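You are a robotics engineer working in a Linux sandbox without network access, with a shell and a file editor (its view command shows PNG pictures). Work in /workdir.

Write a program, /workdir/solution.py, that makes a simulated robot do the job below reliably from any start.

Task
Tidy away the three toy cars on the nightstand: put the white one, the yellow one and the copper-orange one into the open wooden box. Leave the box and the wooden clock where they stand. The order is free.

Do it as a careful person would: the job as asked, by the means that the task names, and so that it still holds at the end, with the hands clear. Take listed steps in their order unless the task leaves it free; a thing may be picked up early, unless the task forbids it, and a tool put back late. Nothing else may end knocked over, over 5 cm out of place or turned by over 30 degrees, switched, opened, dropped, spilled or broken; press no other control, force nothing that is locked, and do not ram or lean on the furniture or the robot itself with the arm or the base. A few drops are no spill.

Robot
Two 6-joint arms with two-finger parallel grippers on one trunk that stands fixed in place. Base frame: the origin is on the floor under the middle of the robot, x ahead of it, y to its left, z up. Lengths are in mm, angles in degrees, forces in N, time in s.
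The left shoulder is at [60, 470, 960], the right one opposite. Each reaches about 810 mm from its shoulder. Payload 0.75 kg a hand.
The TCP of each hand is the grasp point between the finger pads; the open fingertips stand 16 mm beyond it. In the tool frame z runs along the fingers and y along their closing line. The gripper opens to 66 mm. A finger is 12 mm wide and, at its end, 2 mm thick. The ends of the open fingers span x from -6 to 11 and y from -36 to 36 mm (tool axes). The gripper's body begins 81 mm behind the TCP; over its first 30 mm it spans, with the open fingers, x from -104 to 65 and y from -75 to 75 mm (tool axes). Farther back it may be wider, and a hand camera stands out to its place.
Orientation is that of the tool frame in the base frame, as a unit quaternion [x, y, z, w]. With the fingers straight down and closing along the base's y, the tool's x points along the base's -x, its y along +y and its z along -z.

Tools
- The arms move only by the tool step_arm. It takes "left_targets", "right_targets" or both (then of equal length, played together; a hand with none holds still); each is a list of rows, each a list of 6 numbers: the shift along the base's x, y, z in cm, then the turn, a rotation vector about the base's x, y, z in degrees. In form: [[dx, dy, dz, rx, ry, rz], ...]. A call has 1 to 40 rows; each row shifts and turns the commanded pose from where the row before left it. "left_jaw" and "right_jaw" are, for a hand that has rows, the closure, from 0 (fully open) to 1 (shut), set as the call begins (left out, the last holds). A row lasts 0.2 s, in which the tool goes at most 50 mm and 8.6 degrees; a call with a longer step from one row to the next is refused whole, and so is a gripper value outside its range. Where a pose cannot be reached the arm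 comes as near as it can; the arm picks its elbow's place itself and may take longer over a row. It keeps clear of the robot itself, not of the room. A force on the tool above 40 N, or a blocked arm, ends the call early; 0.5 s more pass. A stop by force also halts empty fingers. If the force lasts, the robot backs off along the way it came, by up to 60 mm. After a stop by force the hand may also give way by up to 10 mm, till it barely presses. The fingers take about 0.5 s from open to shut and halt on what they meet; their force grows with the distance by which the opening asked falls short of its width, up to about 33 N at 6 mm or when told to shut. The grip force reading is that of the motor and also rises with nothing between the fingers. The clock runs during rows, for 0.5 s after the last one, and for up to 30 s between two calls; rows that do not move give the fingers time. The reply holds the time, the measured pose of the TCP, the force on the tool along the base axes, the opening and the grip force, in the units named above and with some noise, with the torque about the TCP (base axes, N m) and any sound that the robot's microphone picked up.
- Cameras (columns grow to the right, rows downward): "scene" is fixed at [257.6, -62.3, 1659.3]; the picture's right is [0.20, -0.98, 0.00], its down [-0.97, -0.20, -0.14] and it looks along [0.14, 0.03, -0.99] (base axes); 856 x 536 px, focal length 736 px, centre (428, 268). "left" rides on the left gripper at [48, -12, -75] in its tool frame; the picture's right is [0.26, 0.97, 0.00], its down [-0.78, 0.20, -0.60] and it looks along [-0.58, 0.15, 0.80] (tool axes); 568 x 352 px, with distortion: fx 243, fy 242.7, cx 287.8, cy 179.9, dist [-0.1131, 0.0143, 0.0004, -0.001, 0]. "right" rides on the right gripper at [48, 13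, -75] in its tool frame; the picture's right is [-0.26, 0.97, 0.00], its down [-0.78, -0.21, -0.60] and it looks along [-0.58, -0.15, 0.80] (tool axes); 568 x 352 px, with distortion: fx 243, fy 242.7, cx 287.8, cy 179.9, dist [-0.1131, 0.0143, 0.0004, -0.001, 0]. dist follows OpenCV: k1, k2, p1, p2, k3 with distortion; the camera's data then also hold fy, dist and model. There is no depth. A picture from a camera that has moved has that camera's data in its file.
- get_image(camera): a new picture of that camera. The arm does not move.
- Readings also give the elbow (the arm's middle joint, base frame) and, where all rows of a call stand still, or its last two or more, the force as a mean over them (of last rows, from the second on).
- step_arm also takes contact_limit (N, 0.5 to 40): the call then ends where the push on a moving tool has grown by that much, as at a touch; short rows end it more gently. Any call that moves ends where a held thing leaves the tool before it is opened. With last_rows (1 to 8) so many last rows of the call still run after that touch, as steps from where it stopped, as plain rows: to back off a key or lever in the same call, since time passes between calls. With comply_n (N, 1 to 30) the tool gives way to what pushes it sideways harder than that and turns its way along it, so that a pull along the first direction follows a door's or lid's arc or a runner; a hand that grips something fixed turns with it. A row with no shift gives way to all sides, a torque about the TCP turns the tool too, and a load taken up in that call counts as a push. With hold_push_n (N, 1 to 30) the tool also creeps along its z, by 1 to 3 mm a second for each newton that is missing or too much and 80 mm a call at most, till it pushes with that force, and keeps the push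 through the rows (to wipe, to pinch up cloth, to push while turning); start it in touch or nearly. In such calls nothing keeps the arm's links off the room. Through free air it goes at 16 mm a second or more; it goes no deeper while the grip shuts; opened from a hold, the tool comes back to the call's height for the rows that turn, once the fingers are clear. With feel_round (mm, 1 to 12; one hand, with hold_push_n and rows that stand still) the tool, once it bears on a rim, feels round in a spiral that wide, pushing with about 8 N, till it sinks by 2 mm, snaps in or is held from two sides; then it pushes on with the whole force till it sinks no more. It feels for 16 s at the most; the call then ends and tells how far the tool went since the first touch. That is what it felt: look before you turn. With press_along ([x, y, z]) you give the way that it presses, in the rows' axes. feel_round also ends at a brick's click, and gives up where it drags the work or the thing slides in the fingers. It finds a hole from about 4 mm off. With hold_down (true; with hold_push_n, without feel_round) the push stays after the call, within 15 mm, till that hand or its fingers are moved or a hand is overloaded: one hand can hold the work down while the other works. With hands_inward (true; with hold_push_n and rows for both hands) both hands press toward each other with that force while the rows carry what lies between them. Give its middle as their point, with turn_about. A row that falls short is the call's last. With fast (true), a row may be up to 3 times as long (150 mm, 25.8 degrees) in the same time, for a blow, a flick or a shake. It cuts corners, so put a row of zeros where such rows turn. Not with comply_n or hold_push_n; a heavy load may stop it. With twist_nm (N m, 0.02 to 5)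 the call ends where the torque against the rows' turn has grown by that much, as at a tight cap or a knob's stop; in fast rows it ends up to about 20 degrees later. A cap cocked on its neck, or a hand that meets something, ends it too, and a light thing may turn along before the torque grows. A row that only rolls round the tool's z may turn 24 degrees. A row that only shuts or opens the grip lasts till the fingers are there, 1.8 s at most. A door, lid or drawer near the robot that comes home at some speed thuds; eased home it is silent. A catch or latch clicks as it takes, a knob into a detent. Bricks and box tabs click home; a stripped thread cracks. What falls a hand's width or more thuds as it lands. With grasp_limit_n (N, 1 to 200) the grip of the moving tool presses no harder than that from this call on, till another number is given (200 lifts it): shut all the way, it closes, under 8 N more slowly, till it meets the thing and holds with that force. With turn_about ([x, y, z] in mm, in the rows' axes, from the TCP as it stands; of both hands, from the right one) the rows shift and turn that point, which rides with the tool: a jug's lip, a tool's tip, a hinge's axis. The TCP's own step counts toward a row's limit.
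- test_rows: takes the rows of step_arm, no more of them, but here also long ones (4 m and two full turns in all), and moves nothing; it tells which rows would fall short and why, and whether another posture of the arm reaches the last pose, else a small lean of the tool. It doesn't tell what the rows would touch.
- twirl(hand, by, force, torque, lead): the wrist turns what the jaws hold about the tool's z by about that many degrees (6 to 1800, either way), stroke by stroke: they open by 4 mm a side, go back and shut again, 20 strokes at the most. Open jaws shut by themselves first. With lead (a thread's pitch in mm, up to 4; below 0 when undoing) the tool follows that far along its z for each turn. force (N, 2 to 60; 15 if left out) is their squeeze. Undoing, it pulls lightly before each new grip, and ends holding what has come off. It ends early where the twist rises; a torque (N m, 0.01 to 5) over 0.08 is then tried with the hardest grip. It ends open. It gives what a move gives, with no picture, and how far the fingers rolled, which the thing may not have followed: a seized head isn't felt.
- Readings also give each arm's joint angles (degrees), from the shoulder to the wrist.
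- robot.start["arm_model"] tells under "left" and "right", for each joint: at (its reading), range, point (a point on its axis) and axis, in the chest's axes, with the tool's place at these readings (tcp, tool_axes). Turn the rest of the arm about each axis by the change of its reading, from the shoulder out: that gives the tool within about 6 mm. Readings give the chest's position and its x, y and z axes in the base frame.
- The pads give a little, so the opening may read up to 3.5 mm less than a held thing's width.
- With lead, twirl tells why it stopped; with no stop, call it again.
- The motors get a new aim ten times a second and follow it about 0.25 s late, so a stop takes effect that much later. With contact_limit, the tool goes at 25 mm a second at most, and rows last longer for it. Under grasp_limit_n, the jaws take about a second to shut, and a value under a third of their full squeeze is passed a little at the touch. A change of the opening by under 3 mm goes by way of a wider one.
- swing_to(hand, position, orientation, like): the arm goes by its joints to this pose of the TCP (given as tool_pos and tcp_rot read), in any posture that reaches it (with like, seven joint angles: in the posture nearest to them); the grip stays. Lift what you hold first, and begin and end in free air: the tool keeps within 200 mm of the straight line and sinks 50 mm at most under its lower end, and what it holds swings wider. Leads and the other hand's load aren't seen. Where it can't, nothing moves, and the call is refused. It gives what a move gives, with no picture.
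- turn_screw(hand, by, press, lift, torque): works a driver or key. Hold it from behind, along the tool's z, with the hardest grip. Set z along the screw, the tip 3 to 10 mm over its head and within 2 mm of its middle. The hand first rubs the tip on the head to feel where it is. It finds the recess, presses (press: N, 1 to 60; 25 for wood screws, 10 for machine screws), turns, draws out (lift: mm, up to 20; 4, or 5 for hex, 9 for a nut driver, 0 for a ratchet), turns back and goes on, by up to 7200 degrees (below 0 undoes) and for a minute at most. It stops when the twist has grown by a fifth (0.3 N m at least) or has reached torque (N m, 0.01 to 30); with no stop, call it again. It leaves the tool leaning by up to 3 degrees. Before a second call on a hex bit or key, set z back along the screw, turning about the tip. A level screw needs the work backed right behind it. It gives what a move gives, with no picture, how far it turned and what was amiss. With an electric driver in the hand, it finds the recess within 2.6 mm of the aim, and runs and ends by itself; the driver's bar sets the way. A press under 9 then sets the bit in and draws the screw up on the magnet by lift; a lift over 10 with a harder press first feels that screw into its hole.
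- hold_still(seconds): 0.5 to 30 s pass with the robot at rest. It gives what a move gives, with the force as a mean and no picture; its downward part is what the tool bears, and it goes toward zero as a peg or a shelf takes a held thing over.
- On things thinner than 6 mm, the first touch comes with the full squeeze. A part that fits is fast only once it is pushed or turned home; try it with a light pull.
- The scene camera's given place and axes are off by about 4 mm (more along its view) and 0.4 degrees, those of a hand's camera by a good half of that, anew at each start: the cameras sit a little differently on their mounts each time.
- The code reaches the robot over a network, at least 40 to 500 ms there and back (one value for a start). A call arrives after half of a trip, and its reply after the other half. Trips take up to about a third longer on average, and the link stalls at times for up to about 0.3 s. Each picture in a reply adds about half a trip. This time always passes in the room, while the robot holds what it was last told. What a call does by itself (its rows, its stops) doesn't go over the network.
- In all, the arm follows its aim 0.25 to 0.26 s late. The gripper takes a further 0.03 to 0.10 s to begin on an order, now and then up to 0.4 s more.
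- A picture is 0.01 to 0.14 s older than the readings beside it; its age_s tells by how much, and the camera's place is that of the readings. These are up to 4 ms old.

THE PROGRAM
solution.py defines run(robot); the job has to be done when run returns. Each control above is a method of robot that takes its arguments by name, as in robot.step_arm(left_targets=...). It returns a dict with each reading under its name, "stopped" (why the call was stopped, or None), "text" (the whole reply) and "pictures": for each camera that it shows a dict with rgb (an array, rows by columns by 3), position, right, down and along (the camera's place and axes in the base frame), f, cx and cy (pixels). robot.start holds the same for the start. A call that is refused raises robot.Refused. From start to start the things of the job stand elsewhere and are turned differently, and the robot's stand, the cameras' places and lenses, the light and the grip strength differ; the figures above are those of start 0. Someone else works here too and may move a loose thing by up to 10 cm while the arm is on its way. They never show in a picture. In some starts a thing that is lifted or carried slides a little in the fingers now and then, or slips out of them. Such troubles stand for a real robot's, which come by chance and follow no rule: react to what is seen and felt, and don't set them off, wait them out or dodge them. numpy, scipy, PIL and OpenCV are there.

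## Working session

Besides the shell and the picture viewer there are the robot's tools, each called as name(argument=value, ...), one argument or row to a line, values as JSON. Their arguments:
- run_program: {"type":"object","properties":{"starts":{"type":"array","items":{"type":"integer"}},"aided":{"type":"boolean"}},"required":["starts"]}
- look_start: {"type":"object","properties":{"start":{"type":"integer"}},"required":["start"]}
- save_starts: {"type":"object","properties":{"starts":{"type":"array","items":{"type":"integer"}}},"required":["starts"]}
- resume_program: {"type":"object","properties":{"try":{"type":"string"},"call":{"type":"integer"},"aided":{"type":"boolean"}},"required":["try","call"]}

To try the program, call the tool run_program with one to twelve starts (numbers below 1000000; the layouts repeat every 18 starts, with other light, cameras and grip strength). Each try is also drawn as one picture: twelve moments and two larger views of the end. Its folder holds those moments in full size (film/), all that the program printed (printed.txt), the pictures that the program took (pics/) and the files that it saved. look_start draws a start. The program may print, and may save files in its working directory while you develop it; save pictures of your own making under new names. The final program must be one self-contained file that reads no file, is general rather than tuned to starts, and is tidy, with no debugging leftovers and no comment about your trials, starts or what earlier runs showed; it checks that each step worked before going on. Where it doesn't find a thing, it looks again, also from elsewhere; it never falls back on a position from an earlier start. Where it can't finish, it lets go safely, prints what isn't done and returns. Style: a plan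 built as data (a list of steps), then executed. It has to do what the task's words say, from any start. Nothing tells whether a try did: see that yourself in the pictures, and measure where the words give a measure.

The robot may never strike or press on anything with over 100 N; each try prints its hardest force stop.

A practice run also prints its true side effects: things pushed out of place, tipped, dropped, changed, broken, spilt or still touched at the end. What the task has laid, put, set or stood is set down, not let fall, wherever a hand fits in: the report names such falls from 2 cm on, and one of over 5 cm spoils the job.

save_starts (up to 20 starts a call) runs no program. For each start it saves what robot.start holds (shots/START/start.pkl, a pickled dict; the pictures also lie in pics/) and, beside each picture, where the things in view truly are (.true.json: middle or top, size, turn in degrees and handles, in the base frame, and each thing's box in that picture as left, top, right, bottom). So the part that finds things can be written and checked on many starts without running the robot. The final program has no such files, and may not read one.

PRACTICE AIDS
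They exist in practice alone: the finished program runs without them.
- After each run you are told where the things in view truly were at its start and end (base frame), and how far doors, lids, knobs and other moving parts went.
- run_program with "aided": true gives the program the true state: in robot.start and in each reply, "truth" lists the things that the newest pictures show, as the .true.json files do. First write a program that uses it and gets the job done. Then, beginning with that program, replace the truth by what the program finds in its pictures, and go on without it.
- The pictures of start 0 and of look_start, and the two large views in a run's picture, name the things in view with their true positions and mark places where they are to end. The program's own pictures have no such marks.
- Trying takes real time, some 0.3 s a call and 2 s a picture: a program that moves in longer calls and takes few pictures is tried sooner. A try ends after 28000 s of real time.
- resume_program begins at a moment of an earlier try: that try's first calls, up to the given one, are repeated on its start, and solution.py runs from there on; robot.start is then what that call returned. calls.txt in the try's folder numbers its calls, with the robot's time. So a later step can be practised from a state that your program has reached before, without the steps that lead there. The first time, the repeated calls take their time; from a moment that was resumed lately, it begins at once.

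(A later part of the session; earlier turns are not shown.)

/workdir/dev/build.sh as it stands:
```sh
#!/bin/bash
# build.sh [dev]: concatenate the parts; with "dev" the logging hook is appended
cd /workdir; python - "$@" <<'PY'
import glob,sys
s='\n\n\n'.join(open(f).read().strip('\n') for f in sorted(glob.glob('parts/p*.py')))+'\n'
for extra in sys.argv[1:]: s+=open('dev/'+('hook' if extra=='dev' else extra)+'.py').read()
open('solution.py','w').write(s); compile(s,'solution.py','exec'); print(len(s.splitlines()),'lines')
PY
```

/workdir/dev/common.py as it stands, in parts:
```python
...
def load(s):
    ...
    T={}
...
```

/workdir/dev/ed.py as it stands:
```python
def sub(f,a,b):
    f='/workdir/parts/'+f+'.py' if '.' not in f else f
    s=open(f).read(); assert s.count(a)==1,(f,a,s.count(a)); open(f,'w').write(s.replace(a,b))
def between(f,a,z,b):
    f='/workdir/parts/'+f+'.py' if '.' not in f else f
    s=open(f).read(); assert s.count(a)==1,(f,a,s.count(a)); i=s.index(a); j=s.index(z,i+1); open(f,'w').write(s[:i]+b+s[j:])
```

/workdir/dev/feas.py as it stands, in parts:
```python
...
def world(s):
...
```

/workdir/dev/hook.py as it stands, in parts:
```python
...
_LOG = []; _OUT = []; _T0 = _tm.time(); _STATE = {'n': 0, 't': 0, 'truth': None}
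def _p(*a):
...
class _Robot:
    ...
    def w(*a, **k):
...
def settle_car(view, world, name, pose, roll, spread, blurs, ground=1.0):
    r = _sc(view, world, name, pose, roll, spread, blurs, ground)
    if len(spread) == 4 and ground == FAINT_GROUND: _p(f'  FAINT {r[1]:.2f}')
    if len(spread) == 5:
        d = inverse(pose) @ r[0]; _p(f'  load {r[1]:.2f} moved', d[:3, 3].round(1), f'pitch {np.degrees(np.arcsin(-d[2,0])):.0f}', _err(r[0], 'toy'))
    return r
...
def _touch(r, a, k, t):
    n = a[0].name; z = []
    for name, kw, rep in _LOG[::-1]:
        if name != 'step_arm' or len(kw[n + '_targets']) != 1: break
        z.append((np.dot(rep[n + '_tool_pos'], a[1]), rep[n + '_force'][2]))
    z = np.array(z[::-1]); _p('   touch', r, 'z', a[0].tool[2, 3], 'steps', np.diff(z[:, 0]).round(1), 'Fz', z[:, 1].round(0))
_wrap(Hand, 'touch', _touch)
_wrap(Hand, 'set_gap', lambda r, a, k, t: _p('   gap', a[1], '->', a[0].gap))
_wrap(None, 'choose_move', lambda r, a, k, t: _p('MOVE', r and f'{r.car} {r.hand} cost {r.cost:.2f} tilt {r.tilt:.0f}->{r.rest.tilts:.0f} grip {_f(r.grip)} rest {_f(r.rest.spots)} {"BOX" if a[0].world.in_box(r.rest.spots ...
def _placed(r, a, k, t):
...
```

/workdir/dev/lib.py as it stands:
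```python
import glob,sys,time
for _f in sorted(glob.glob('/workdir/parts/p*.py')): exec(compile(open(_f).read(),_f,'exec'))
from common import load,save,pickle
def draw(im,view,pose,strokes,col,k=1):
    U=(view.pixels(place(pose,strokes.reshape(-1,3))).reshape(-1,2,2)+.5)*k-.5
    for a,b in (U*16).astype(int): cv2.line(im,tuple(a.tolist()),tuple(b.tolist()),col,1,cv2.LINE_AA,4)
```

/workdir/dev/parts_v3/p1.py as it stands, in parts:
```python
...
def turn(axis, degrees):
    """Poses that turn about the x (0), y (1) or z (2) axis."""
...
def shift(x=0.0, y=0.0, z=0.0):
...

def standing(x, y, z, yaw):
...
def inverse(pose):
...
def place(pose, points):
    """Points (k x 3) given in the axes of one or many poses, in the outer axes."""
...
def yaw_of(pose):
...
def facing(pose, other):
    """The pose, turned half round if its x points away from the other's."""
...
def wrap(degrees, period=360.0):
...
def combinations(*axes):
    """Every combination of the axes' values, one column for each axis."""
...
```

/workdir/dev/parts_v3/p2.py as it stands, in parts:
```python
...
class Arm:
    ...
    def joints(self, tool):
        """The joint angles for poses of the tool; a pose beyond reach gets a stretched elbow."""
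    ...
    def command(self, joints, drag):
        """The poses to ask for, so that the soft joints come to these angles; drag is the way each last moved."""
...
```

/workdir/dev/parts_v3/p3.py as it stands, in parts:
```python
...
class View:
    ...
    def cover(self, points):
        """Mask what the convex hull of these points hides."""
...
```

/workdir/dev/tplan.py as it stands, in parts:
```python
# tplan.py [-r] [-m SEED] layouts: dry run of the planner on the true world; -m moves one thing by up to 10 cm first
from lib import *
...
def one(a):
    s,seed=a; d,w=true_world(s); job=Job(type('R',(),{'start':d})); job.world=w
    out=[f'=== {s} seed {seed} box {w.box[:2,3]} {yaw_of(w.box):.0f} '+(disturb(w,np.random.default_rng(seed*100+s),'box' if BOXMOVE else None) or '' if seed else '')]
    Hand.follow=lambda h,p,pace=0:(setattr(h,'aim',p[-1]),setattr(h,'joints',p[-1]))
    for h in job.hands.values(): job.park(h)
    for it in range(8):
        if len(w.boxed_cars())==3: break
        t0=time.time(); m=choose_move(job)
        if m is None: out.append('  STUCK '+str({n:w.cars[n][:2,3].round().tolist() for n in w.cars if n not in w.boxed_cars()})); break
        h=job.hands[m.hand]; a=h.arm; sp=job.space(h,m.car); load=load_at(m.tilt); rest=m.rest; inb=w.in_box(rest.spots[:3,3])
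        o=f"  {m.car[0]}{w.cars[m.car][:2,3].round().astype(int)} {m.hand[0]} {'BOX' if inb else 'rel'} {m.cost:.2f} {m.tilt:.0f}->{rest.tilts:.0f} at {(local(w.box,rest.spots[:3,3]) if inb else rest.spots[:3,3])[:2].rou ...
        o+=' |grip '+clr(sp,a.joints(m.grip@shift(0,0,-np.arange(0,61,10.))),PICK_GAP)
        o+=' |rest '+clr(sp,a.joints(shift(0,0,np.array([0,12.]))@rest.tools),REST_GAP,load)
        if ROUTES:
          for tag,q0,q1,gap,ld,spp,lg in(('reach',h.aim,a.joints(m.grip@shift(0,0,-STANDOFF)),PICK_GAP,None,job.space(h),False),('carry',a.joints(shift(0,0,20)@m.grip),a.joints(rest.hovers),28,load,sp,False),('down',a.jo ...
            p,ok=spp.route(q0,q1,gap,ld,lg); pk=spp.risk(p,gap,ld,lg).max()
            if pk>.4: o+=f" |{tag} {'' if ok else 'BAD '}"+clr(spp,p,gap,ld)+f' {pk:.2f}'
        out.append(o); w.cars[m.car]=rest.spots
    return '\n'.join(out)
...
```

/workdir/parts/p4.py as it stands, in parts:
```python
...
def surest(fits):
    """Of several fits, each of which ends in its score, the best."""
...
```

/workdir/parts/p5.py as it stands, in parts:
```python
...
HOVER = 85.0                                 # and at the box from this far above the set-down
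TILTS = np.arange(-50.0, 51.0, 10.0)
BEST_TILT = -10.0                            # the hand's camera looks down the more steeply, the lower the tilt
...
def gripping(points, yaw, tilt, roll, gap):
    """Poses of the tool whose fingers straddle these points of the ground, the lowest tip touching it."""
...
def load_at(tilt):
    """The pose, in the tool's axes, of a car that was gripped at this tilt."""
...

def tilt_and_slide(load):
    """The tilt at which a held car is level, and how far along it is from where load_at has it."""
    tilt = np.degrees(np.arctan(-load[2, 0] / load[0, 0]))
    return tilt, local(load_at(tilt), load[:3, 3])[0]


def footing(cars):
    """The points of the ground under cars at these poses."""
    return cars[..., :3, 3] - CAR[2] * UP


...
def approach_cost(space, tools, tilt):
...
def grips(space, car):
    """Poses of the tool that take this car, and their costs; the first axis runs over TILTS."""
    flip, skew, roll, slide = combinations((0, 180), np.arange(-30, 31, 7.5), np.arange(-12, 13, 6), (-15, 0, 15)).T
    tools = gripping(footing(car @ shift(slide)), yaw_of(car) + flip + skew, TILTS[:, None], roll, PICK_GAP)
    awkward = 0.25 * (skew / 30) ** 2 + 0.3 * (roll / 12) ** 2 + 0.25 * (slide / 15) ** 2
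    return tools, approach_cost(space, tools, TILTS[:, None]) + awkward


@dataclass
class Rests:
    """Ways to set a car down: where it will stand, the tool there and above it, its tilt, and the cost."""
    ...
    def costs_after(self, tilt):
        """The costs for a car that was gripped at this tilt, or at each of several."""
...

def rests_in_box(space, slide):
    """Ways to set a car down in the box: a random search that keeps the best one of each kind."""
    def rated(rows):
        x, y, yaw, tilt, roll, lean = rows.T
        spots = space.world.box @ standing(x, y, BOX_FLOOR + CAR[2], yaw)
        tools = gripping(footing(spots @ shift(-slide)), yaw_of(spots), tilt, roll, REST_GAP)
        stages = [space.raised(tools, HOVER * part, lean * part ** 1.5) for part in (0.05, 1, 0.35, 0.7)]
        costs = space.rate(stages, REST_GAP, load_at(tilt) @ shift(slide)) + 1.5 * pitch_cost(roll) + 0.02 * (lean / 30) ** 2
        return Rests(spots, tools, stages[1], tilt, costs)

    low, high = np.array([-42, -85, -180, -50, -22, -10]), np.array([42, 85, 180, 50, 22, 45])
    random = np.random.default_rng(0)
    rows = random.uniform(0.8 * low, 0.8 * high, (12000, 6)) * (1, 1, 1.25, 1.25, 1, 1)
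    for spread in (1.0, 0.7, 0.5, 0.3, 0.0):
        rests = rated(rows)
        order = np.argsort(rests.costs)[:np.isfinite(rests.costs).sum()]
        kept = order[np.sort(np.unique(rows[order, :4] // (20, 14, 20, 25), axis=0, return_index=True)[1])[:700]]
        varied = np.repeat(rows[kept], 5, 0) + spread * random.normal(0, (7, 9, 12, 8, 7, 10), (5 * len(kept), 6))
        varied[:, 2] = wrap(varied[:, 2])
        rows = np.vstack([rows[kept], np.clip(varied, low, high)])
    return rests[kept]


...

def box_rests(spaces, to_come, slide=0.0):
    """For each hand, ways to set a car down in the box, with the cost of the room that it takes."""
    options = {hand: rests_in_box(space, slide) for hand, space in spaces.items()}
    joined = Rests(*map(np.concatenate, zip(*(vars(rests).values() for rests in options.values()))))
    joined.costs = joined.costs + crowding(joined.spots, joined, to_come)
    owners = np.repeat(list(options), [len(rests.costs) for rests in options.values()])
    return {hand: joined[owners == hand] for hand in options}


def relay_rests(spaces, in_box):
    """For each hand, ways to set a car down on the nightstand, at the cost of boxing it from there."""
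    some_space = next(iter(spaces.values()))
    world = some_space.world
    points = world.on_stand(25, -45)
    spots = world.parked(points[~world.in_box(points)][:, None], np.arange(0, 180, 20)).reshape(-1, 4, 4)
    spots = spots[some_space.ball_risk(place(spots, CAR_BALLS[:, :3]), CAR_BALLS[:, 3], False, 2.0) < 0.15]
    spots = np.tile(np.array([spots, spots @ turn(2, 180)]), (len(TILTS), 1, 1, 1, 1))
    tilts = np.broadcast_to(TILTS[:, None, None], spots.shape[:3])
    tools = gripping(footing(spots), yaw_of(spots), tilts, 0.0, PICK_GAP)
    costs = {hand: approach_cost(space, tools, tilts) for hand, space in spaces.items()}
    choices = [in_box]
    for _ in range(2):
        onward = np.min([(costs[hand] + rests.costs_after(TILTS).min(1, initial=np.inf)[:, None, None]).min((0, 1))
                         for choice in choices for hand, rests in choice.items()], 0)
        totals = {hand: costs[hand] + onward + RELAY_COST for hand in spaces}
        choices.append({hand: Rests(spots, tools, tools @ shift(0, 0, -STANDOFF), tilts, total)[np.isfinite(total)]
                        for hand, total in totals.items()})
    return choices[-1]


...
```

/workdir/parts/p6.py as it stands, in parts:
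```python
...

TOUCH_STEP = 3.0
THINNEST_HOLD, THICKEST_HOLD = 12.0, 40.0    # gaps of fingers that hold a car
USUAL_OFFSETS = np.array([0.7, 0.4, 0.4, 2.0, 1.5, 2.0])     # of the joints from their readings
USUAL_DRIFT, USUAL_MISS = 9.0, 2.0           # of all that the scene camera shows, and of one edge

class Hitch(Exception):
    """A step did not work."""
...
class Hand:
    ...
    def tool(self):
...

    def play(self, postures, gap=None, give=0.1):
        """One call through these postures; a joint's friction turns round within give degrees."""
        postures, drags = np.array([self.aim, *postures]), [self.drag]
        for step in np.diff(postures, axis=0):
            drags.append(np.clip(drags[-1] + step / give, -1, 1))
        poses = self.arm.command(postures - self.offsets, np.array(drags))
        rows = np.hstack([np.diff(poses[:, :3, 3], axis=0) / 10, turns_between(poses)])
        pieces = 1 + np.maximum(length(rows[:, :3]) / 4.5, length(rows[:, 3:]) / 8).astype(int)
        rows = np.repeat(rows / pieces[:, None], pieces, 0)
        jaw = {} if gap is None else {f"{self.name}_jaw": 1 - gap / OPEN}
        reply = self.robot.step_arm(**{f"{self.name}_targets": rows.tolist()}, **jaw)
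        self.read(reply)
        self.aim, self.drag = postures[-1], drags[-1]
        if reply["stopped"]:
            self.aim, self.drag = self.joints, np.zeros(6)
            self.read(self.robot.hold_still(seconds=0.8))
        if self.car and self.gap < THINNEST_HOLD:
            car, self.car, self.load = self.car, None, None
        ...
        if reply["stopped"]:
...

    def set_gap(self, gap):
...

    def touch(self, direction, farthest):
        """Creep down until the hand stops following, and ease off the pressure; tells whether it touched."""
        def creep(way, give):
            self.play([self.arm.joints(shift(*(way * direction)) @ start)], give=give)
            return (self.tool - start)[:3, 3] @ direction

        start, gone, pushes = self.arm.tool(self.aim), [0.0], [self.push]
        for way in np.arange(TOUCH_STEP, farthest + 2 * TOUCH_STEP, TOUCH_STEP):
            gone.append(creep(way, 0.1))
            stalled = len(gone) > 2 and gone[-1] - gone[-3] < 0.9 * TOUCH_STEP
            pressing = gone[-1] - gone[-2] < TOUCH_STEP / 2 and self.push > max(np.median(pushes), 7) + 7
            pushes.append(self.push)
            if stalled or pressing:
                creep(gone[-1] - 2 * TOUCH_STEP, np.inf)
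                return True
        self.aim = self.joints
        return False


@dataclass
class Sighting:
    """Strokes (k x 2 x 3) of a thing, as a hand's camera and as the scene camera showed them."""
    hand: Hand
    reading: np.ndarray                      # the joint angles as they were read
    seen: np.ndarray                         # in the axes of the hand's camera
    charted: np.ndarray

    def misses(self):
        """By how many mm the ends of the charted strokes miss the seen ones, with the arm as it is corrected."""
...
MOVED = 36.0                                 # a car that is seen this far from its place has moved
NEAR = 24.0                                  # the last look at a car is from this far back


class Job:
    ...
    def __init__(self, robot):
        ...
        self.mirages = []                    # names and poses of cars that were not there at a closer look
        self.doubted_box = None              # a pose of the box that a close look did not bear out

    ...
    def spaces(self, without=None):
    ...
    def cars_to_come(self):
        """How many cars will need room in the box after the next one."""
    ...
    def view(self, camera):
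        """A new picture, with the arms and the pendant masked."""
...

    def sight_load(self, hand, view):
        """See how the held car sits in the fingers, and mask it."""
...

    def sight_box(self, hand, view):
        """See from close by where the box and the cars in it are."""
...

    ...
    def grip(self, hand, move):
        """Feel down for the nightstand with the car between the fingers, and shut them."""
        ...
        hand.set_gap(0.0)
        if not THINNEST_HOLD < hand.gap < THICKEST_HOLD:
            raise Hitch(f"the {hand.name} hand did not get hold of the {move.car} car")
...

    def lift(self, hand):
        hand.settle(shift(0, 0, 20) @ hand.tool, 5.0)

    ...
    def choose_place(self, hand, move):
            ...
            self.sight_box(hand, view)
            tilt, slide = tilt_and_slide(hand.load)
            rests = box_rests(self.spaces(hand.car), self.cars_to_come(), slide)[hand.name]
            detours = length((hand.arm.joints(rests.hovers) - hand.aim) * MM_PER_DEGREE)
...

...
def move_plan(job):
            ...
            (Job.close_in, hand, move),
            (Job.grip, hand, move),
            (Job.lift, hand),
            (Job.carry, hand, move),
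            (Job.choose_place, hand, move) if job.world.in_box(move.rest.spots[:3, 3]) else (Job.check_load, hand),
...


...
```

```bash
cd /workdir/dev && export OMP_NUM_THREADS=1 OPENBLAS_NUM_THREADS=1 && python - <<'E'
from ed import *
between('p6','    def play(self, postures, gap=None, give=0.1):','        poses = self.arm.command(','''    def play(self, postures, gap=None, drag=None):
        """One call through these postures; the drag follows from their steps unless it is given."""
        postures, drags = np.array([self.aim, *postures]), [self.drag]
        for step in np.diff(postures, axis=0):
            drags.append(np.clip(drags[-1] + step / FRICTION_PLAY, -1, 1) if drag is None else drag)
''')
between('p6','    def touch(self, direction, farthest):','@dataclass\nclass Sighting','''    def touch(self, direction, farthest):
        """Creep down until the hand stops following, and ease it off; tells whether it touched."""
        start, gone, pushes = self.arm.tool(self.aim), [0.0], [self.push]
        for way in np.arange(TOUCH_STEP, farthest + 2 * TOUCH_STEP, TOUCH_STEP):
            self.play([self.arm.joints(shift(*(way * direction)) @ start)])
            gone.append((self.tool - start)[:3, 3] @ direction)
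            stalled = len(gone) > 2 and gone[-1] - gone[-3] < 0.9 * TOUCH_STEP
            pressing = gone[-1] - gone[-2] < TOUCH_STEP / 2 and self.push > max(np.median(pushes), 7) + 7
            pushes.append(self.push)
            if stalled or pressing:
                self.ease_off()
                return True
        self.aim = self.joints
        return False

    def ease_off(self):
        """Pull against the joints' friction, harder and harder, until the hand just comes off the ground."""
        ground, goal = self.tool[2, 3], self.arm.joints(shift(0, 0, 1) @ self.tool)
        drag = np.clip(2 * (goal - self.joints) / FRICTION_PLAY, -1, 1)
        lead = (self.arm.command(goal, drag) - self.arm.command(goal, 0 * drag))[2, 3]
        for part in np.arange(0.2, 2.2, 1.5 / max(lead, 4)):
            self.play([goal], drag=part * drag)
            if self.tool[2, 3] > ground + 0.5:
                break
        self.aim, self.drag = self.joints, drag


''')
sub('p6','''TOUCH_STEP = 3.0
THINNEST_HOLD, THICKEST_HOLD = 12.0, 40.0    # gaps of fingers that hold a car
''','''TOUCH_STEP = 3.0
FRICTION_PLAY = 0.1                          # degrees within which a joint's friction turns round
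THINNEST_HOLD = 12.0                         # the least gap of fingers that hold a car
''')
sub('p6','''NEAR = 24.0                                  # the last look at a car is from this far back
''','''NEAR = 24.0                                  # the last look at a car is from this far back
DOORS_GAP = 26.6                             # what the gap reads when a car is held squarely by its doors
''')
sub('p6','''        self.doubted_box = None ''','''        self.doubted_grips = []              # the names of the cars that were let go for a poor grip
        self.doubted_box = None ''')
between('p6','    def sight_load(self, hand, view):','    def sight_box(','''    def sight_load(self, hand, view, skews=(0,)):
        """See how the held car sits in the fingers, and mask it; tells whether it was seen."""
        pose, score = surest([settle_car(view, self.world, hand.car, hand.tool @ hand.load @ turn(2, skew),
                                         self.world.rolls[hand.car], [7, 1, 4, 3, 10], (2.5, 1.4, 0.8), FAINT_GROUND)
                              for skew in skews])
        if score > SURE_CAR:
            hand.load = inverse(hand.tool) @ pose
        view.cover(place(hand.tool @ hand.load, combinations(*[(-half - 2, half + 2) for half in CAR])))
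        return score > SURE_CAR

''')
between('p6','''        if not THINNEST_HOLD < hand.gap < THICKEST_HOLD:''','    def lift(self, hand):','''        if hand.gap < THINNEST_HOLD:
            raise Hitch(f"the {hand.name} hand did not get hold of the {move.car} car")
        pose = self.world.cars[move.car]
        self.charted.pop(move.car, None)
        hand.car, hand.load = move.car, facing(load_at(move.tilt) @ shift(0, 0, -1), inverse(move.grip) @ pose)
        hand.way_back = replace(move, rest=Rests(pose, move.grip, move.grip @ shift(0, 0, -STANDOFF), move.tilt, 0.0))

    def check_grip(self, hand):
        """A car that is held by a wheel or an end would swing. If the gap is odd, look, and let go of such a car."""
        if abs(hand.gap - DOORS_GAP) < 1.6:
            return
        seen = self.sight_load(hand, self.view(hand.name), (-25, 0, 25))
        central = seen and abs(tilt_and_offset(hand.load)[1][0, 3]) < 9
        if not central and self.doubted_grips.count(hand.car) < 3:
            self.doubted_grips.append(hand.car)
            hand.car = hand.load = None
            hand.set_gap(PICK_GAP)
            raise Hitch(f"the {hand.name} hand got a poor grip on the {self.doubted_grips[-1]} car")

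''')
sub('p6','''            (Job.grip, hand, move),
''','''            (Job.grip, hand, move),
            (Job.check_grip, hand),
''')
sub('p6','''            tilt, slide = tilt_and_slide(hand.load)
            rests = box_rests(self.spaces(hand.car), self.cars_to_come(), slide)[hand.name]''','''            tilt, offset = tilt_and_offset(hand.load)
            rests = box_rests(self.spaces(hand.car), self.cars_to_come(), offset)[hand.name]''')
between('p5','def tilt_and_slide(load):','def footing(cars):','''def tilt_and_offset(load):
    """The tilt at which a held car is level, and how it is slid and turned from where load_at has it."""
    tilt = np.degrees(np.arctan(-load[2, 0] / load[0, 0]))
    offset = inverse(load_at(tilt)) @ load
    return tilt, standing(offset[0, 3], 0, 0, wrap(yaw_of(offset), 180))


''')
sub('p5','def rests_in_box(space, slide):','def rests_in_box(space, offset):')
sub('p5','''        tools = gripping(footing(spots @ shift(-slide)), yaw_of(spots), tilt, roll, REST_GAP)
''','''        tools = gripping(footing(spots @ inverse(offset)), yaw_of(spots) - yaw_of(offset), tilt, roll, REST_GAP)
''')
sub('p5','load_at(tilt) @ shift(slide))','load_at(tilt) @ offset)')
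sub('p5','def box_rests(spaces, to_come, slide=0.0):','def box_rests(spaces, to_come, offset=np.eye(4)):')
sub('p5','rests_in_box(space, slide) for','rests_in_box(space, offset) for')
between('p5','    flip, skew, roll, slide = combinations(','@dataclass\nclass Rests','''    flip, skew, roll = combinations((0, 180), np.arange(-30, 31, 5), np.arange(-15, 16, 5)).T
    tools = gripping(footing(car), yaw_of(car) + flip + skew, TILTS[:, None], roll, PICK_GAP)
    awkward = 0.1 * (skew / 15) ** 2 + 0.3 * (skew / 30) ** 4 + 0.2 * (roll / 10) ** 2 + 0.3 * (roll / 15) ** 4
    return tools, approach_cost(space, tools, TILTS[:, None]) + awkward


''')
sub('p5','TILTS = np.arange(-50.0, 51.0, 10.0)','TILTS = np.arange(-50.0, 51.0, 5.0)')
sub('p5','''    spots = np.tile(np.array([spots, spots @ turn(2, 180)]), (len(TILTS), 1, 1, 1, 1))
    tilts = np.broadcast_to(TILTS[:, None, None], spots.shape[:3])
''','''    some_tilts = TILTS[::2]
    spots = np.tile(np.array([spots, spots @ turn(2, 180)]), (len(some_tilts), 1, 1, 1, 1))
    tilts = np.broadcast_to(some_tilts[:, None, None], spots.shape[:3])
''')
sub('p5','''        onward = np.min([(costs[hand] + rests.costs_after(TILTS).min(1, initial=np.inf)[:, None, None]).min((0, 1))
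                         for choice in choices for hand, rests in choice.items()], 0)''','''        onward = np.min([costs[hand] + rests.costs_after(some_tilts).min(1, initial=np.inf)[:, None, None]
                         for choice in choices for hand, rests in choice.items()], (0, 1, 2))''')
sub('hook.py',"d[:3, 3].round(1), f'pitch","d[:3, 3].round(1), f'yaw {yaw_of(d):.0f} pitch")
sub('hook.py',"z.append((np.dot(rep[n + '_tool_pos'], a[1]), rep[n + '_force'][2]))","z.append((-rep[n + '_tool_pos'][2], rep[n + '_force'][2]))")
sub('hook.py',"_p('   touch', r, 'z', a[0].tool[2, 3], 'steps', np.diff(z[:, 0]).round(1), 'Fz', z[:, 1].round(0))","_p('   touch', r, f'z {a[0].tool[2, 3]:.1f}', ' '.join(f'{d:.1f}/{f:.0f}' for d, f in zip(np.diff(z[:, 0]), z[1:, 1])))")
sub('hook.py',"lambda r, a, k, t: _p('   gap', a[1], '->', a[0].gap))","lambda r, a, k, t: _p('   gap' if a[1] else '   shut', a[1], '->', a[0].gap, '' if a[1] else np.subtract(_LOG[-1][2][a[0].name + '_tool_pos'], _LOG[-2][2][a[0].name + '_tool_pos']).round(1)))")
sub('hook.py',"""f'{r.car} {r.hand} cost {r.cost:.2f} tilt""","""f'{r.car} {r.hand} cost {r.cost:.2f} skew {wrap(np.degrees(np.arctan2(r.grip[1,1],r.grip[0,1]))-90-yaw_of(a[0].world.cars[r.car]),180):.0f} roll {np.degrees(np.arcsin(r.grip[2,1])):.0f} tilt""")
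sub('tplan.py',"{m.cost:.2f} {m.tilt:.0f}->","{m.cost:.2f} s{wrap(np.degrees(np.arctan2(m.grip[1,1],m.grip[0,1]))-90-yaw_of(w.cars[m.car]),180):.0f} r{np.degrees(np.arcsin(m.grip[2,1])):.0f} {m.tilt:.0f}->")
E
grep -c STUCK out/plan_moved.txt; grep -c === out/plan_moved.txt; ./build.sh dev; time python tplan.py 9 7 15 6| cut -c1-150
```

```text
1
54
1739 lines
=== 9 seed 0 box [439. 202.] 101 
  w[254 357] l BOX 0.63 s0 r0 -25->-23 at [24 41] |grip L44 B74 K307 C39 o36 J13 |rest L35 B12 K202 C139 o66 J26
  y[412 409] l BOX 0.65 s-5 r0 -25->-31 at [-25  29] |grip L28 B58 K249 C102 o61 J4 |rest L36 B9 K181 C2 o68 J3
  c[588  70] l BOX 1.56 s-20 r-10 35->43 at [ 19 -43] |grip L20 B3 K74 C68 o155 J0 |rest L21 B7 K130 C5 o121 J17
=== 7 seed 0 box [ 514. -128.] -16 
  w[354 -84] r BOX 0.74 s0 r0 -30->-37 at [18 -5] |grip L83 B62 K279 C132 o63 J4 |rest L25 B5 K121 C115 o95 J14
  c[ 521 -307] r BOX 0.59 s-5 r0 -20->-22 at [-24 -47] |grip L84 B18 K31 C115 o105 J1 |rest L17 B6 K42 C4 o85 J13
  y[518  57] l rel 0.45 s-0 r0 -20->-20 at [415  39] |grip L146 B35 K305 C150 o86 J6 |rest L106 B48 K288 C125 o86 J8
  y[415  39] r BOX 0.29 s0 r0 35->37 at [-15  55] |grip L94 B48 K296 C124 o72 J7 |rest L24 B11 K78 C10 o69 J7
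=== 15 seed 0 box [425. -86.] 112 
  w[378  67] r BOX 0.43 s0 r0 -20->-22 at [ 1 10] |grip L75 B27 K304 C104 o40 J3 |rest L33 B11 K197 C126 o123 J11
  c[ 522 -266] r BOX 0.30 s0 r0 -20->-23 at [-11  56] |grip L47 B58 K31 C108 o105 J6 |rest L32 B9 K214 C4 o101 J11
  y[541  58] l rel 0.88 s-15 r-5 20->20 at [365  39] |grip L126 B8 K267 C116 o49 J4 |rest L147 B30 K309 C73 o83 J16
  y[365  39] r BOX 0.21 s0 r0 30->34 at [-14 -52] |grip L128 B28 K322 C68 o43 J4 |rest L30 B12 K157 C7 o125 J14
=== 6 seed 0 box [ 418. -136.] 104 
  w[393   9] r BOX 0.31 s0 r0 5->2 at [2 7] |grip L49 B21 K273 C83 o128 J3 |rest L44 B23 K192 C151 o133 J22
  y[516  77] l rel 0.31 s0 r0 -20->-20 at [390  39] |grip L137 B71 K299 C140 o160 J8 |rest L133 B61 K298 C111 o165 J7
  y[390  39] r BOX 0.15 s0 r0 15->17 at [-14  61] |grip L80 B38 K298 C86 o107 J5 |rest L38 B14 K199 C9 o117 J5
  c[ 574 -287] r BOX 0.76 s10 r10 10->17 at [  1 -49] |grip L19 B42 K12 C117 o84 J14 |rest L38 B17 K151 C9 o172 J14
real	0m51.219s
user	1m31.042s
sys	0m2.379s
```

```bash
cd /workdir && ls && ls dev parts && wc -l parts/*.py solution.py && cat dev/build.sh && cat parts/p1.py parts/p2.py parts/p3.py
```

```text
dev
parts
pics
runs
shots
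solution.py
start0
dev:
a1.py
a2.py
a3.py
a4.py
a5.py
a6.py
build.sh
cal.py
carfit.py
cols.py
common.py
ed.py
exp.sh
exp2.py
exp_close.py
exphead.py
feas.py
fing.py
hook.py
kin.py
lag.py
lampfit.py
lampfit2.py
lib.py
m0.png
m1.png
m2.png
o.py
out
parts_v1
parts_v2
parts_v3
pics.py
sheet.py
sol_v4.py
summ.py
t1.py
t2.py
t3.py
t4.py
tbox.py
tbox2.py
tbox3.py
tbox4.py
tcars.py
tclock.py
tfaint.py
tgaps.py
tgrip.py
tload.py
tplan.py
tr.sh
tscene.py
tslide.py
z.png

parts:
p1.py
p2.py
p3.py
p4.py
p5.py
p6.py
   156 parts/p1.py
   112 parts/p2.py
   140 parts/p3.py
   347 parts/p4.py
   306 parts/p5.py
   576 parts/p6.py
  1739 solution.py
  3376 total
#!/bin/bash
# build.sh [dev]: concatenate the parts; with "dev" the logging hook is appended
cd /workdir; python - "$@" <<'PY'
import glob,sys
s='\n\n\n'.join(open(f).read().strip('\n') for f in sorted(glob.glob('parts/p*.py')))+'\n'
for extra in sys.argv[1:]: s+=open('dev/'+('hook' if extra=='dev' else extra)+'.py').read()
open('solution.py','w').write(s); compile(s,'solution.py','exec'); print(len(s.splitlines()),'lines')
PY
"""Put the three toy cars on the nightstand into the wooden box.

The program looks, builds a plan for one car as a list of steps, executes it, and looks again.
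Lengths are in mm, angles in degrees, poses are 4 x 4 matrices in the robot's base frame.
"""
from dataclasses import dataclass, field, replace
from functools import partial
from itertools import product

import cv2
import numpy as np
from scipy.interpolate import BSpline
from scipy.optimize import least_squares, minimize
from scipy.spatial import ConvexHull
from scipy.spatial.transform import Rotation
from scipy.special import expit

# ---------------------------------------------------------------- shapes of the things

TOP = 691.0                                  # height of the nightstand's top
STAND = np.array([190.0, 277.0])             # half its depth and width; its x points at the wall
LAMP_OVER_STAND = np.array([10.0, 49.0])     # where the pendant hangs, in the nightstand's axes
LAMP_LOOPS = 18
LAMP_WIRE = np.array([[35, 1448], [155, 1150], [96, 1009], [86, 1021], [35, 1213]], float)  # radius, z
BOX = np.array([70.0, 112.0])                # half its width and length
BOX_WALL, BOX_FLOOR, BOX_HEIGHT = 8.0, 8.0, 66.0
CLOCK = np.array([30.0, 65.0, 100.0])        # half its depth, width and height
CAR = np.array([36.0, 14.0, 10.0])           # half its length, width and height

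# Colours as (brightness, red over green, green over blue) in logarithms, less the nightstand's.
PAINTS = {"white": (0.8, -0.10, -0.07), "yellow": (0.4, 0.06, 0.82), "copper": (0.33, 0.21, 0.12)}
DARK = (-0.8, -0.07, -0.06)
BOX_WOOD = (-0.45, 0.12, 0.13)


# ---------------------------------------------------------------- geometry

UP = np.array([0.0, 0.0, 1.0])


def turn(axis, degrees):
    """Poses that turn about the x (0), y (1) or z (2) axis."""
    angle = np.radians(np.asarray(degrees, float))
    i, j = (axis + 1) % 3, (axis + 2) % 3
    pose = np.tile(np.eye(4), angle.shape + (1, 1))
    pose[..., i, i] = pose[..., j, j] = np.cos(angle)
    pose[..., j, i] = np.sin(angle)
    pose[..., i, j] = -pose[..., j, i]
    return pose


def shift(x=0.0, y=0.0, z=0.0):
    offset = np.stack(np.broadcast_arrays(x, y, z), -1)
    pose = np.tile(np.eye(4), offset.shape[:-1] + (1, 1))
    pose[..., :3, 3] = offset
    return pose


def standing(x, y, z, yaw):
    return shift(x, y, z) @ turn(2, yaw)


def inverse(pose):
    return np.linalg.inv(pose)


def place(pose, points):
    """Points (k x 3) given in the axes of one or many poses, in the outer axes."""
    return points @ np.swapaxes(pose[..., :3, :3], -1, -2) + pose[..., None, :3, 3]


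def local(pose, points):
    return ((points - pose[:3, 3]).reshape(-1, 3) @ pose[:3, :3]).reshape(np.shape(points))


def yaw_of(pose):
    return np.degrees(np.arctan2(pose[..., 1, 0], pose[..., 0, 0]))


def facing(pose, other):
    """The pose, turned half round if its x points away from the other's."""
    return pose @ turn(2, 180 * (pose[:3, 0] @ other[:3, 0] < 0))


def wrap(degrees, period=360.0):
    return (degrees + period / 2) % period - period / 2


def length(vectors):
    return np.sqrt(np.einsum("...i,...i->...", vectors, vectors))


def unit(vectors):
    return vectors / np.maximum(length(vectors), 1e-9)[..., None]


def apart(a, b):
    return length(a[..., :3, 3] - b[..., :3, 3])


def combinations(*axes):
    """Every combination of the axes' values, one column for each axis."""
    return np.stack(np.meshgrid(*axes, indexing="ij"), -1).reshape(-1, len(axes)).astype(float)


def block_distance(points, half):
    """Signed distance from a rectangle or block that lies about the origin."""
    out = np.array([np.abs(points[..., axis]) - size for axis, size in enumerate(half)])
    return np.sqrt((np.maximum(out, 0) ** 2).sum(0)) + np.minimum(out.max(0), 0)


def maximise(score, spread, count, pull):
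    """Random search that narrows round by round; score rates many parameter rows at once.

    A row that is one spread away from zero has to score higher by pull.
    """
    random = np.random.default_rng(0)
    best = np.zeros(len(spread))
    middle, cover = best, np.eye(len(spread))
    for _ in range(6):
        tries = np.vstack([best, random.multivariate_normal(middle, cover, count)])
        scores = score(tries * spread) - pull * length(tries) ** 2
        elite = tries[np.argsort(-scores)[:count // 8]]
        best, middle = elite[0], elite.mean(0)
        cover = 0.25 * cover + 0.75 * np.cov(elite.T)
    return best * spread, scores.max()


def solid(corners):
    """A convex solid as the planes of its faces."""
    return np.unique(ConvexHull(np.array(corners, float)).equations.round(6), axis=0)


def block(xs, ys, zs):
    return solid(list(product(xs, ys, zs)))


def centred_block(half):
    return block(*[(-size, size) for size in half])


def cast(solids, origin, rays):
    """For each ray: how far it goes to the first solid, which that is (-1 for none), the normal there."""
    reach = np.full(len(rays), np.inf)
    which = np.full(len(rays), -1)
    normal = np.zeros((len(rays), 3))
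    for index, planes in enumerate(solids):
        slope = rays @ planes[:, :3].T
        meet = -(planes[:, :3] @ origin + planes[:, 3]) / np.where(np.abs(slope) < 1e-9, 1e-9, slope)
        entries = np.where(slope < -1e-9, meet, -np.inf)
        enter = entries.max(1)
        hit = (enter > 0) & (enter < np.where(slope < -1e-9, np.inf, meet).min(1)) & (enter < reach)
        reach[hit], which[hit], normal[hit] = enter[hit], index, planes[entries[hit].argmax(1), :3]
    return reach, which, normal


# ---------------------------------------------------------------- the arms

UPPER_ARM = np.array([59.55, 300.0])
FOREARM, HAND = 300.0, 199.7
FINGER_TIP, OPEN = 16.0, 66.0
FINGERS_DOWN = turn(1, 180)
DESK = (shift(-60, 0, 800), np.array([250.0, 570.0, 36.0]))    # the slab that carries both arms

# Joints: waist, shoulder, elbow, forearm roll, wrist bend, wrist roll. The ranges keep a reserve,
# and keep the wrist bent so that each pose of the tool has one posture.
JOINT_LOW = np.array([-120.0, -60.0, 14.0, -130.0, 14.0, -168.0])
JOINT_HIGH = np.array([120.0, 67.5, 150.0, 130.0, 102.0, 168.0])

# Degrees by which each joint trails its command: by friction, and for each unit of load by more
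# friction and by sag. The loads follow from how far out the elbow, the wrist and the hand are.
FRICTION = np.array([0.15, 0.42, 0.30, 0.15, 0.18, 0.2])
LOAD_FRICTION = np.array([0, 0.22, 0, 0, 0, 0])
LOAD_SAG = np.array([0, 0.41, 0.17, 0, 0.27, 0])
LOAD_LEVERS = np.array([[0, 0.5, -1, 0, 0, 0], [0, 0.25, 0.5, 0, -1, 0], [0, 0.25, 0.5, 0, 1, 0]]) / 100


def finger_section(z):
    """Half width (tool x) and thickness (tool y) of a finger at this z of the tool."""
    back = FINGER_TIP - z
    return np.minimum(6 + 0.3 * back, 29), np.minimum(2 + 0.37 * back, 27)


def hand_balls(gap):
    """Balls (x, y, z, radius) in the tool's axes that fill the gripper; the fingers come first."""
    balls = []
    for side, z in product((-1, 1), (13, 4, -8, -22, -40, -60)):
        width, thick = finger_section(z)
        radius = max(thick / 2, 2.5)
        balls += [(edge * (width - radius), side * (gap + thick) / 2, z, radius) for edge in (-1, 1)]
    balls += [(edge * x, y, -95, 18) for edge in (-1, 1) for x, y in ((9, -58), (17, -21), (17, 21), (9, 58))]
    balls += [(53, 13, -81, 12), (53, -13, -81, 12), (-81, 0, -104, 31), (-46, 0, -110, 18)]
    balls += [(0, 0, -128, 29), (0, 0, -165, 29)]
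    return np.array(balls, float)


FINGER_BALLS = 24
FOREARM_BALLS = np.array([(0, 7, 0, 25), (0, -7, 0, 25), (-35, 13, 0, 26), (-35, -13, 0, 26), (-75, 20, 0, 26),
                          (-75, -20, 0, 26), (-125, 0, 0, 29), (-170, 0, 0, 27), (-215, 0, 0, 28),
                          (-260, 0, 0, 36), (-300, 0, 0, 48)], float)


class Arm:
    """The kinematics of one arm. Joint angles count as the right arm's do, also for the left one."""

    def __init__(self, name, start):
        self.name = name
        self.mount = np.add(start["arm_model"][name]["point"][1], start["chest position"])
        self.drift = np.zeros(3)             # where the scene camera takes the robot's origin to be

    @property
    def shoulder(self):
        return self.mount + self.drift

    def links(self, joints):
        """The poses of the forearm's end and of the tool."""
        waist, lift, elbow, roll, bend, spin = np.moveaxis(joints, -1, 0)
        upper = standing(*self.shoulder, waist) @ turn(1, lift) @ shift(UPPER_ARM[0], 0, UPPER_ARM[1])
        forearm = upper @ turn(1, elbow - 90) @ turn(0, roll) @ shift(FOREARM)
        return forearm, forearm @ turn(1, bend) @ turn(0, spin) @ (shift(HAND) @ turn(1, 90))

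    def tool(self, joints):
        return self.links(joints)[1]

    def joints(self, tool):
        """The joint angles for poses of the tool; a pose beyond reach gets a stretched elbow."""
        along = tool[..., :3, 2]
        x, y, z = np.moveaxis(tool[..., :3, 3] - HAND * along - self.shoulder, -1, 0)
        out, upper = np.hypot(x, y), np.hypot(*UPPER_ARM)
        span = np.hypot(out, z)
        opening = np.arccos(np.clip((upper ** 2 + span ** 2 - FOREARM ** 2) / (2 * upper * span), -1, 1))
        rise = np.arctan2(z, out) + opening
        waist = np.degrees(np.arctan2(y, x))
        lift = np.degrees(np.arctan2(UPPER_ARM[1], UPPER_ARM[0]) - rise)
        droop = np.degrees(np.arctan2(upper * np.sin(rise) - z, out - upper * np.cos(rise)))
        wrist = np.swapaxes(turn(2, waist) @ turn(1, droop), -1, -2) @ tool @ turn(1, -90)
        roll = np.degrees(np.arctan2(wrist[..., 1, 0], -wrist[..., 2, 0]))
        bend = np.degrees(np.arccos(np.clip(wrist[..., 0, 0], -1, 1)))
        spin = np.degrees(np.arctan2(wrist[..., 0, 1], wrist[..., 0, 2]))
        return np.stack([waist, lift, droop + 90 - lift, roll, bend, spin], -1)

    def command(self, joints, drag):
        """The poses to ask for, so that the soft joints come to these angles; drag is the way each last moved."""
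        forearm, tool = self.links(joints)
        masses = np.stack([forearm @ shift(-FOREARM), forearm, tool @ shift(0, 0, -110)], -3)[..., :3, 3]
        loads = ((masses - self.shoulder) @ turn(2, joints[..., 0])[..., :3, :1])[..., 0] @ LOAD_LEVERS
        return self.tool(joints + (FRICTION + LOAD_FRICTION * loads) * drag - LOAD_SAG * loads)

    def balls(self, joints, gap):
        """Middles and radii of the balls that fill the hand and the forearm."""
        forearm, tool = self.links(joints)
        hand = hand_balls(gap)
        middles = np.concatenate([place(tool, hand[:, :3]), place(forearm, FOREARM_BALLS[:, :3])], -2)
        return middles, np.concatenate([hand[:, 3], FOREARM_BALLS[:, 3]])

    def bulk(self, joints):
        """A few large balls that hold the hand and the forearm, for the other arm to keep clear of."""
        forearm, tool = self.links(joints)
        middles = np.vstack([place(tool, np.array([(0, 0, -30), (-15, 0, -105)])),
                             place(forearm, combinations((-30, -150, -270), [0], [0]))])
        return middles, np.array([60.0, 98.0, 60.0, 60.0, 65.0])


def joint_room(joints):
    """How far the joints are inside their ranges."""
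    return np.minimum(joints - JOINT_LOW, JOINT_HIGH - joints).min(-1)


# ---------------------------------------------------------------- pictures

CHANNEL_WEIGHT = np.array([1.0, 4.0, 2.5], np.float32)


def blurred(image, sigma):
    return cv2.GaussianBlur(image, (0, 0), sigma)


class View:
    """One picture with its camera, and a mask of the pixels that nothing near the lens covers."""

    def __init__(self, picture):
        self.pose = np.eye(4)
        self.pose[:3] = np.column_stack([picture[key] for key in ("right", "down", "along", "position")])
        self.focal = np.array([picture["f"], picture.get("fy", picture["f"])])
        self.centre = np.array([picture["cx"], picture["cy"]])
        self.dist = np.array(picture.get("dist", np.zeros(5)), float)
        red, green, blue = np.moveaxis(np.log(picture["rgb"].astype(np.float32) + 8), -1, 0)
        self.colour = np.dstack([(red + green + blue) / 3, red - green, green - blue])
        self.clear = np.ones(red.shape, np.float32)
        self.wood = None
        self.edge_maps, self.moment_maps = {}, {}

    @property
    def eye(self):
        return self.pose[:3, 3]

    def pixels(self, points):
        seen = local(self.pose, points).astype(np.float32)
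        depth = np.maximum(seen[..., 2], 1)
        x, y = np.clip(seen[..., 0] / depth, -3, 3), np.clip(seen[..., 1] / depth, -3, 3)
        if self.dist.any():
            k1, k2, p1, p2, k3 = self.dist.tolist()
            r2 = x * x + y * y
            gain = 1 + r2 * (k1 + r2 * (k2 + r2 * k3))
            x, y = (x * gain + 2 * p1 * x * y + p2 * (r2 + 2 * x * x),
                    y * gain + 2 * p2 * x * y + p1 * (r2 + 2 * y * y))
        return (np.stack([x, y], -1) * self.focal + self.centre).astype(np.float32)

    def scale(self, point):
        """Pixels for one mm at this point."""
        return self.focal[0] / max(local(self.pose, point)[2], 20)

    def sees(self, points):
        return (self.read(self.clear, self.pixels(points)) > 0.99) & (local(self.pose, points)[..., 2] > 20)

    @staticmethod
    def read(image, pixels):
        """The image at these pixels; zero outside it."""
        flat = pixels.reshape(-1, 2)
        padded = np.zeros(((len(flat) // 1024 + 1) * 1024, 2), np.float32)
        padded[:len(flat)] = flat
        values = cv2.remap(image, padded.reshape(-1, 1024, 2), None, cv2.INTER_LINEAR)
        return values.reshape(len(padded), -1)[:len(flat)].reshape(pixels.shape[:-1] + image.shape[2:])

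    def cover(self, points):
        """Mask what the convex hull of these points hides."""
        cv2.fillConvexPoly(self.clear, cv2.convexHull(self.pixels(points).round().astype(np.int32)), 0)
        self.edge_maps, self.moment_maps = {}, {}

    def cover_line(self, ends, width):
        a, b = (self.pixels(ends) * 16).round().astype(int).tolist()
        cv2.line(self.clear, a, b, 0, max(round(width * self.scale(ends[0])), 1), shift=4)
        self.edge_maps, self.moment_maps = {}, {}

    def cover_balls(self, middles, radii):
        corners = unit(combinations([-1, 0, 1], [-1, 0, 1], [-1, 0, 1]))
        for middle, radius in zip(middles, radii):
            if local(self.pose, middle)[2] > radius:
                self.cover(middle + radius * corners)

    def moments(self, blur):
        """For each pixel its blurred colour, the square of that, and 1; zeros where it is masked."""
        blur = round(max(blur, 0.4) * 3) / 3
        if blur not in self.moment_maps:
            clear = self.clear[..., None]
            colour = blurred((self.colour - self.wood) * CHANNEL_WEIGHT * clear, blur)
            colour /= blurred(self.clear, blur)[..., None] + 1e-3
            self.moment_maps[blur] = np.dstack([colour, length(colour) ** 2, clear]) * clear
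        return self.moment_maps[blur]

    def edges(self, blur):
        """The direction of the edges about each pixel, as a vector at twice their angle."""
        if not self.edge_maps:
            smooth = blurred(self.colour, 0.9) * CHANNEL_WEIGHT
            across, down = (cv2.Sobel(smooth, cv2.CV_32F, *order, scale=1 / 8) for order in ((1, 0), (0, 1)))
            power = (across ** 2 + down ** 2).sum(-1)
            doubled = np.dstack([(down ** 2 - across ** 2).sum(-1), -2 * (across * down).sum(-1)])
            weight = self.clear / (np.sqrt(power) + 1e-6) / (np.sqrt(power) + 0.05)
            self.edge_maps[0] = doubled * weight[..., None]
        if blur not in self.edge_maps:
            self.edge_maps[blur] = blurred(self.edge_maps[0], blur) - blurred(self.edge_maps[0], 3 * blur + 5)
        return self.edge_maps[blur]

    def edge_fit(self, poses, strokes, blur):
        """For each pose, how well the short strokes (k x 2 x 3) of a model lie on edges of the picture."""
        edges, scores = self.edges(round(max(blur, 0.6), 1)), []
        for some in np.array_split(poses, 1 + len(poses) * len(strokes) // 100000):
            ends = self.pixels(place(some, strokes.reshape(-1, 3))).reshape(len(some), -1, 2, 2)
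            found = self.read(edges, (ends[:, :, 0] + ends[:, :, 1]) / 2)
            u, v = np.moveaxis(ends[:, :, 1] - ends[:, :, 0], -1, 0)
            agree = (found[..., 0] * (u * u - v * v) + found[..., 1] * 2 * u * v) / (u * u + v * v + 1e-9)
            scores.append(agree.mean(1))
        return np.concatenate(scores)


def strokes_along(corners, spacing, closed=True):
    """Cut a line through these corners into strokes."""
    corners = np.array(corners, float)
    strokes = []
    for a, b in list(zip(corners, np.roll(corners, -1, 0)))[:None if closed else -1]:
        marks = np.linspace(a, b, max(round(length(b - a) / spacing), 1) + 1)
        strokes.append(np.stack([marks[:-1], marks[1:]], 1))
    return np.concatenate(strokes)


def rectangle(half, z):
    return np.array([(sx * half[0], sy * half[1], z) for sx, sy in ((1, 1), (-1, 1), (-1, -1), (1, -1))], float)


def block_strokes(half, low, high, spacing):
    rings = rectangle(half, low), rectangle(half, high)
    return np.concatenate([strokes_along(ring, spacing) for ring in rings]
                          + [strokes_along(pair, spacing, False) for pair in zip(*rings)])


def in_sight(view, pose, strokes, solids):
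    """The strokes that the thing's own solids do not hide."""
    eye = local(pose, view.eye)
    rays = strokes.mean(1) - eye
    return strokes[cast(solids, eye, unit(rays))[0] > length(rays) - 2]


def lamp_strokes(spacing):
    wire = np.column_stack([LAMP_WIRE[:, 0], np.zeros(len(LAMP_WIRE)), LAMP_WIRE[:, 1]])
    loop = strokes_along(wire, spacing, False).reshape(-1, 3)
    return place(turn(2, np.arange(LAMP_LOOPS) * 360 / LAMP_LOOPS), loop).reshape(-1, 2, 3)
```

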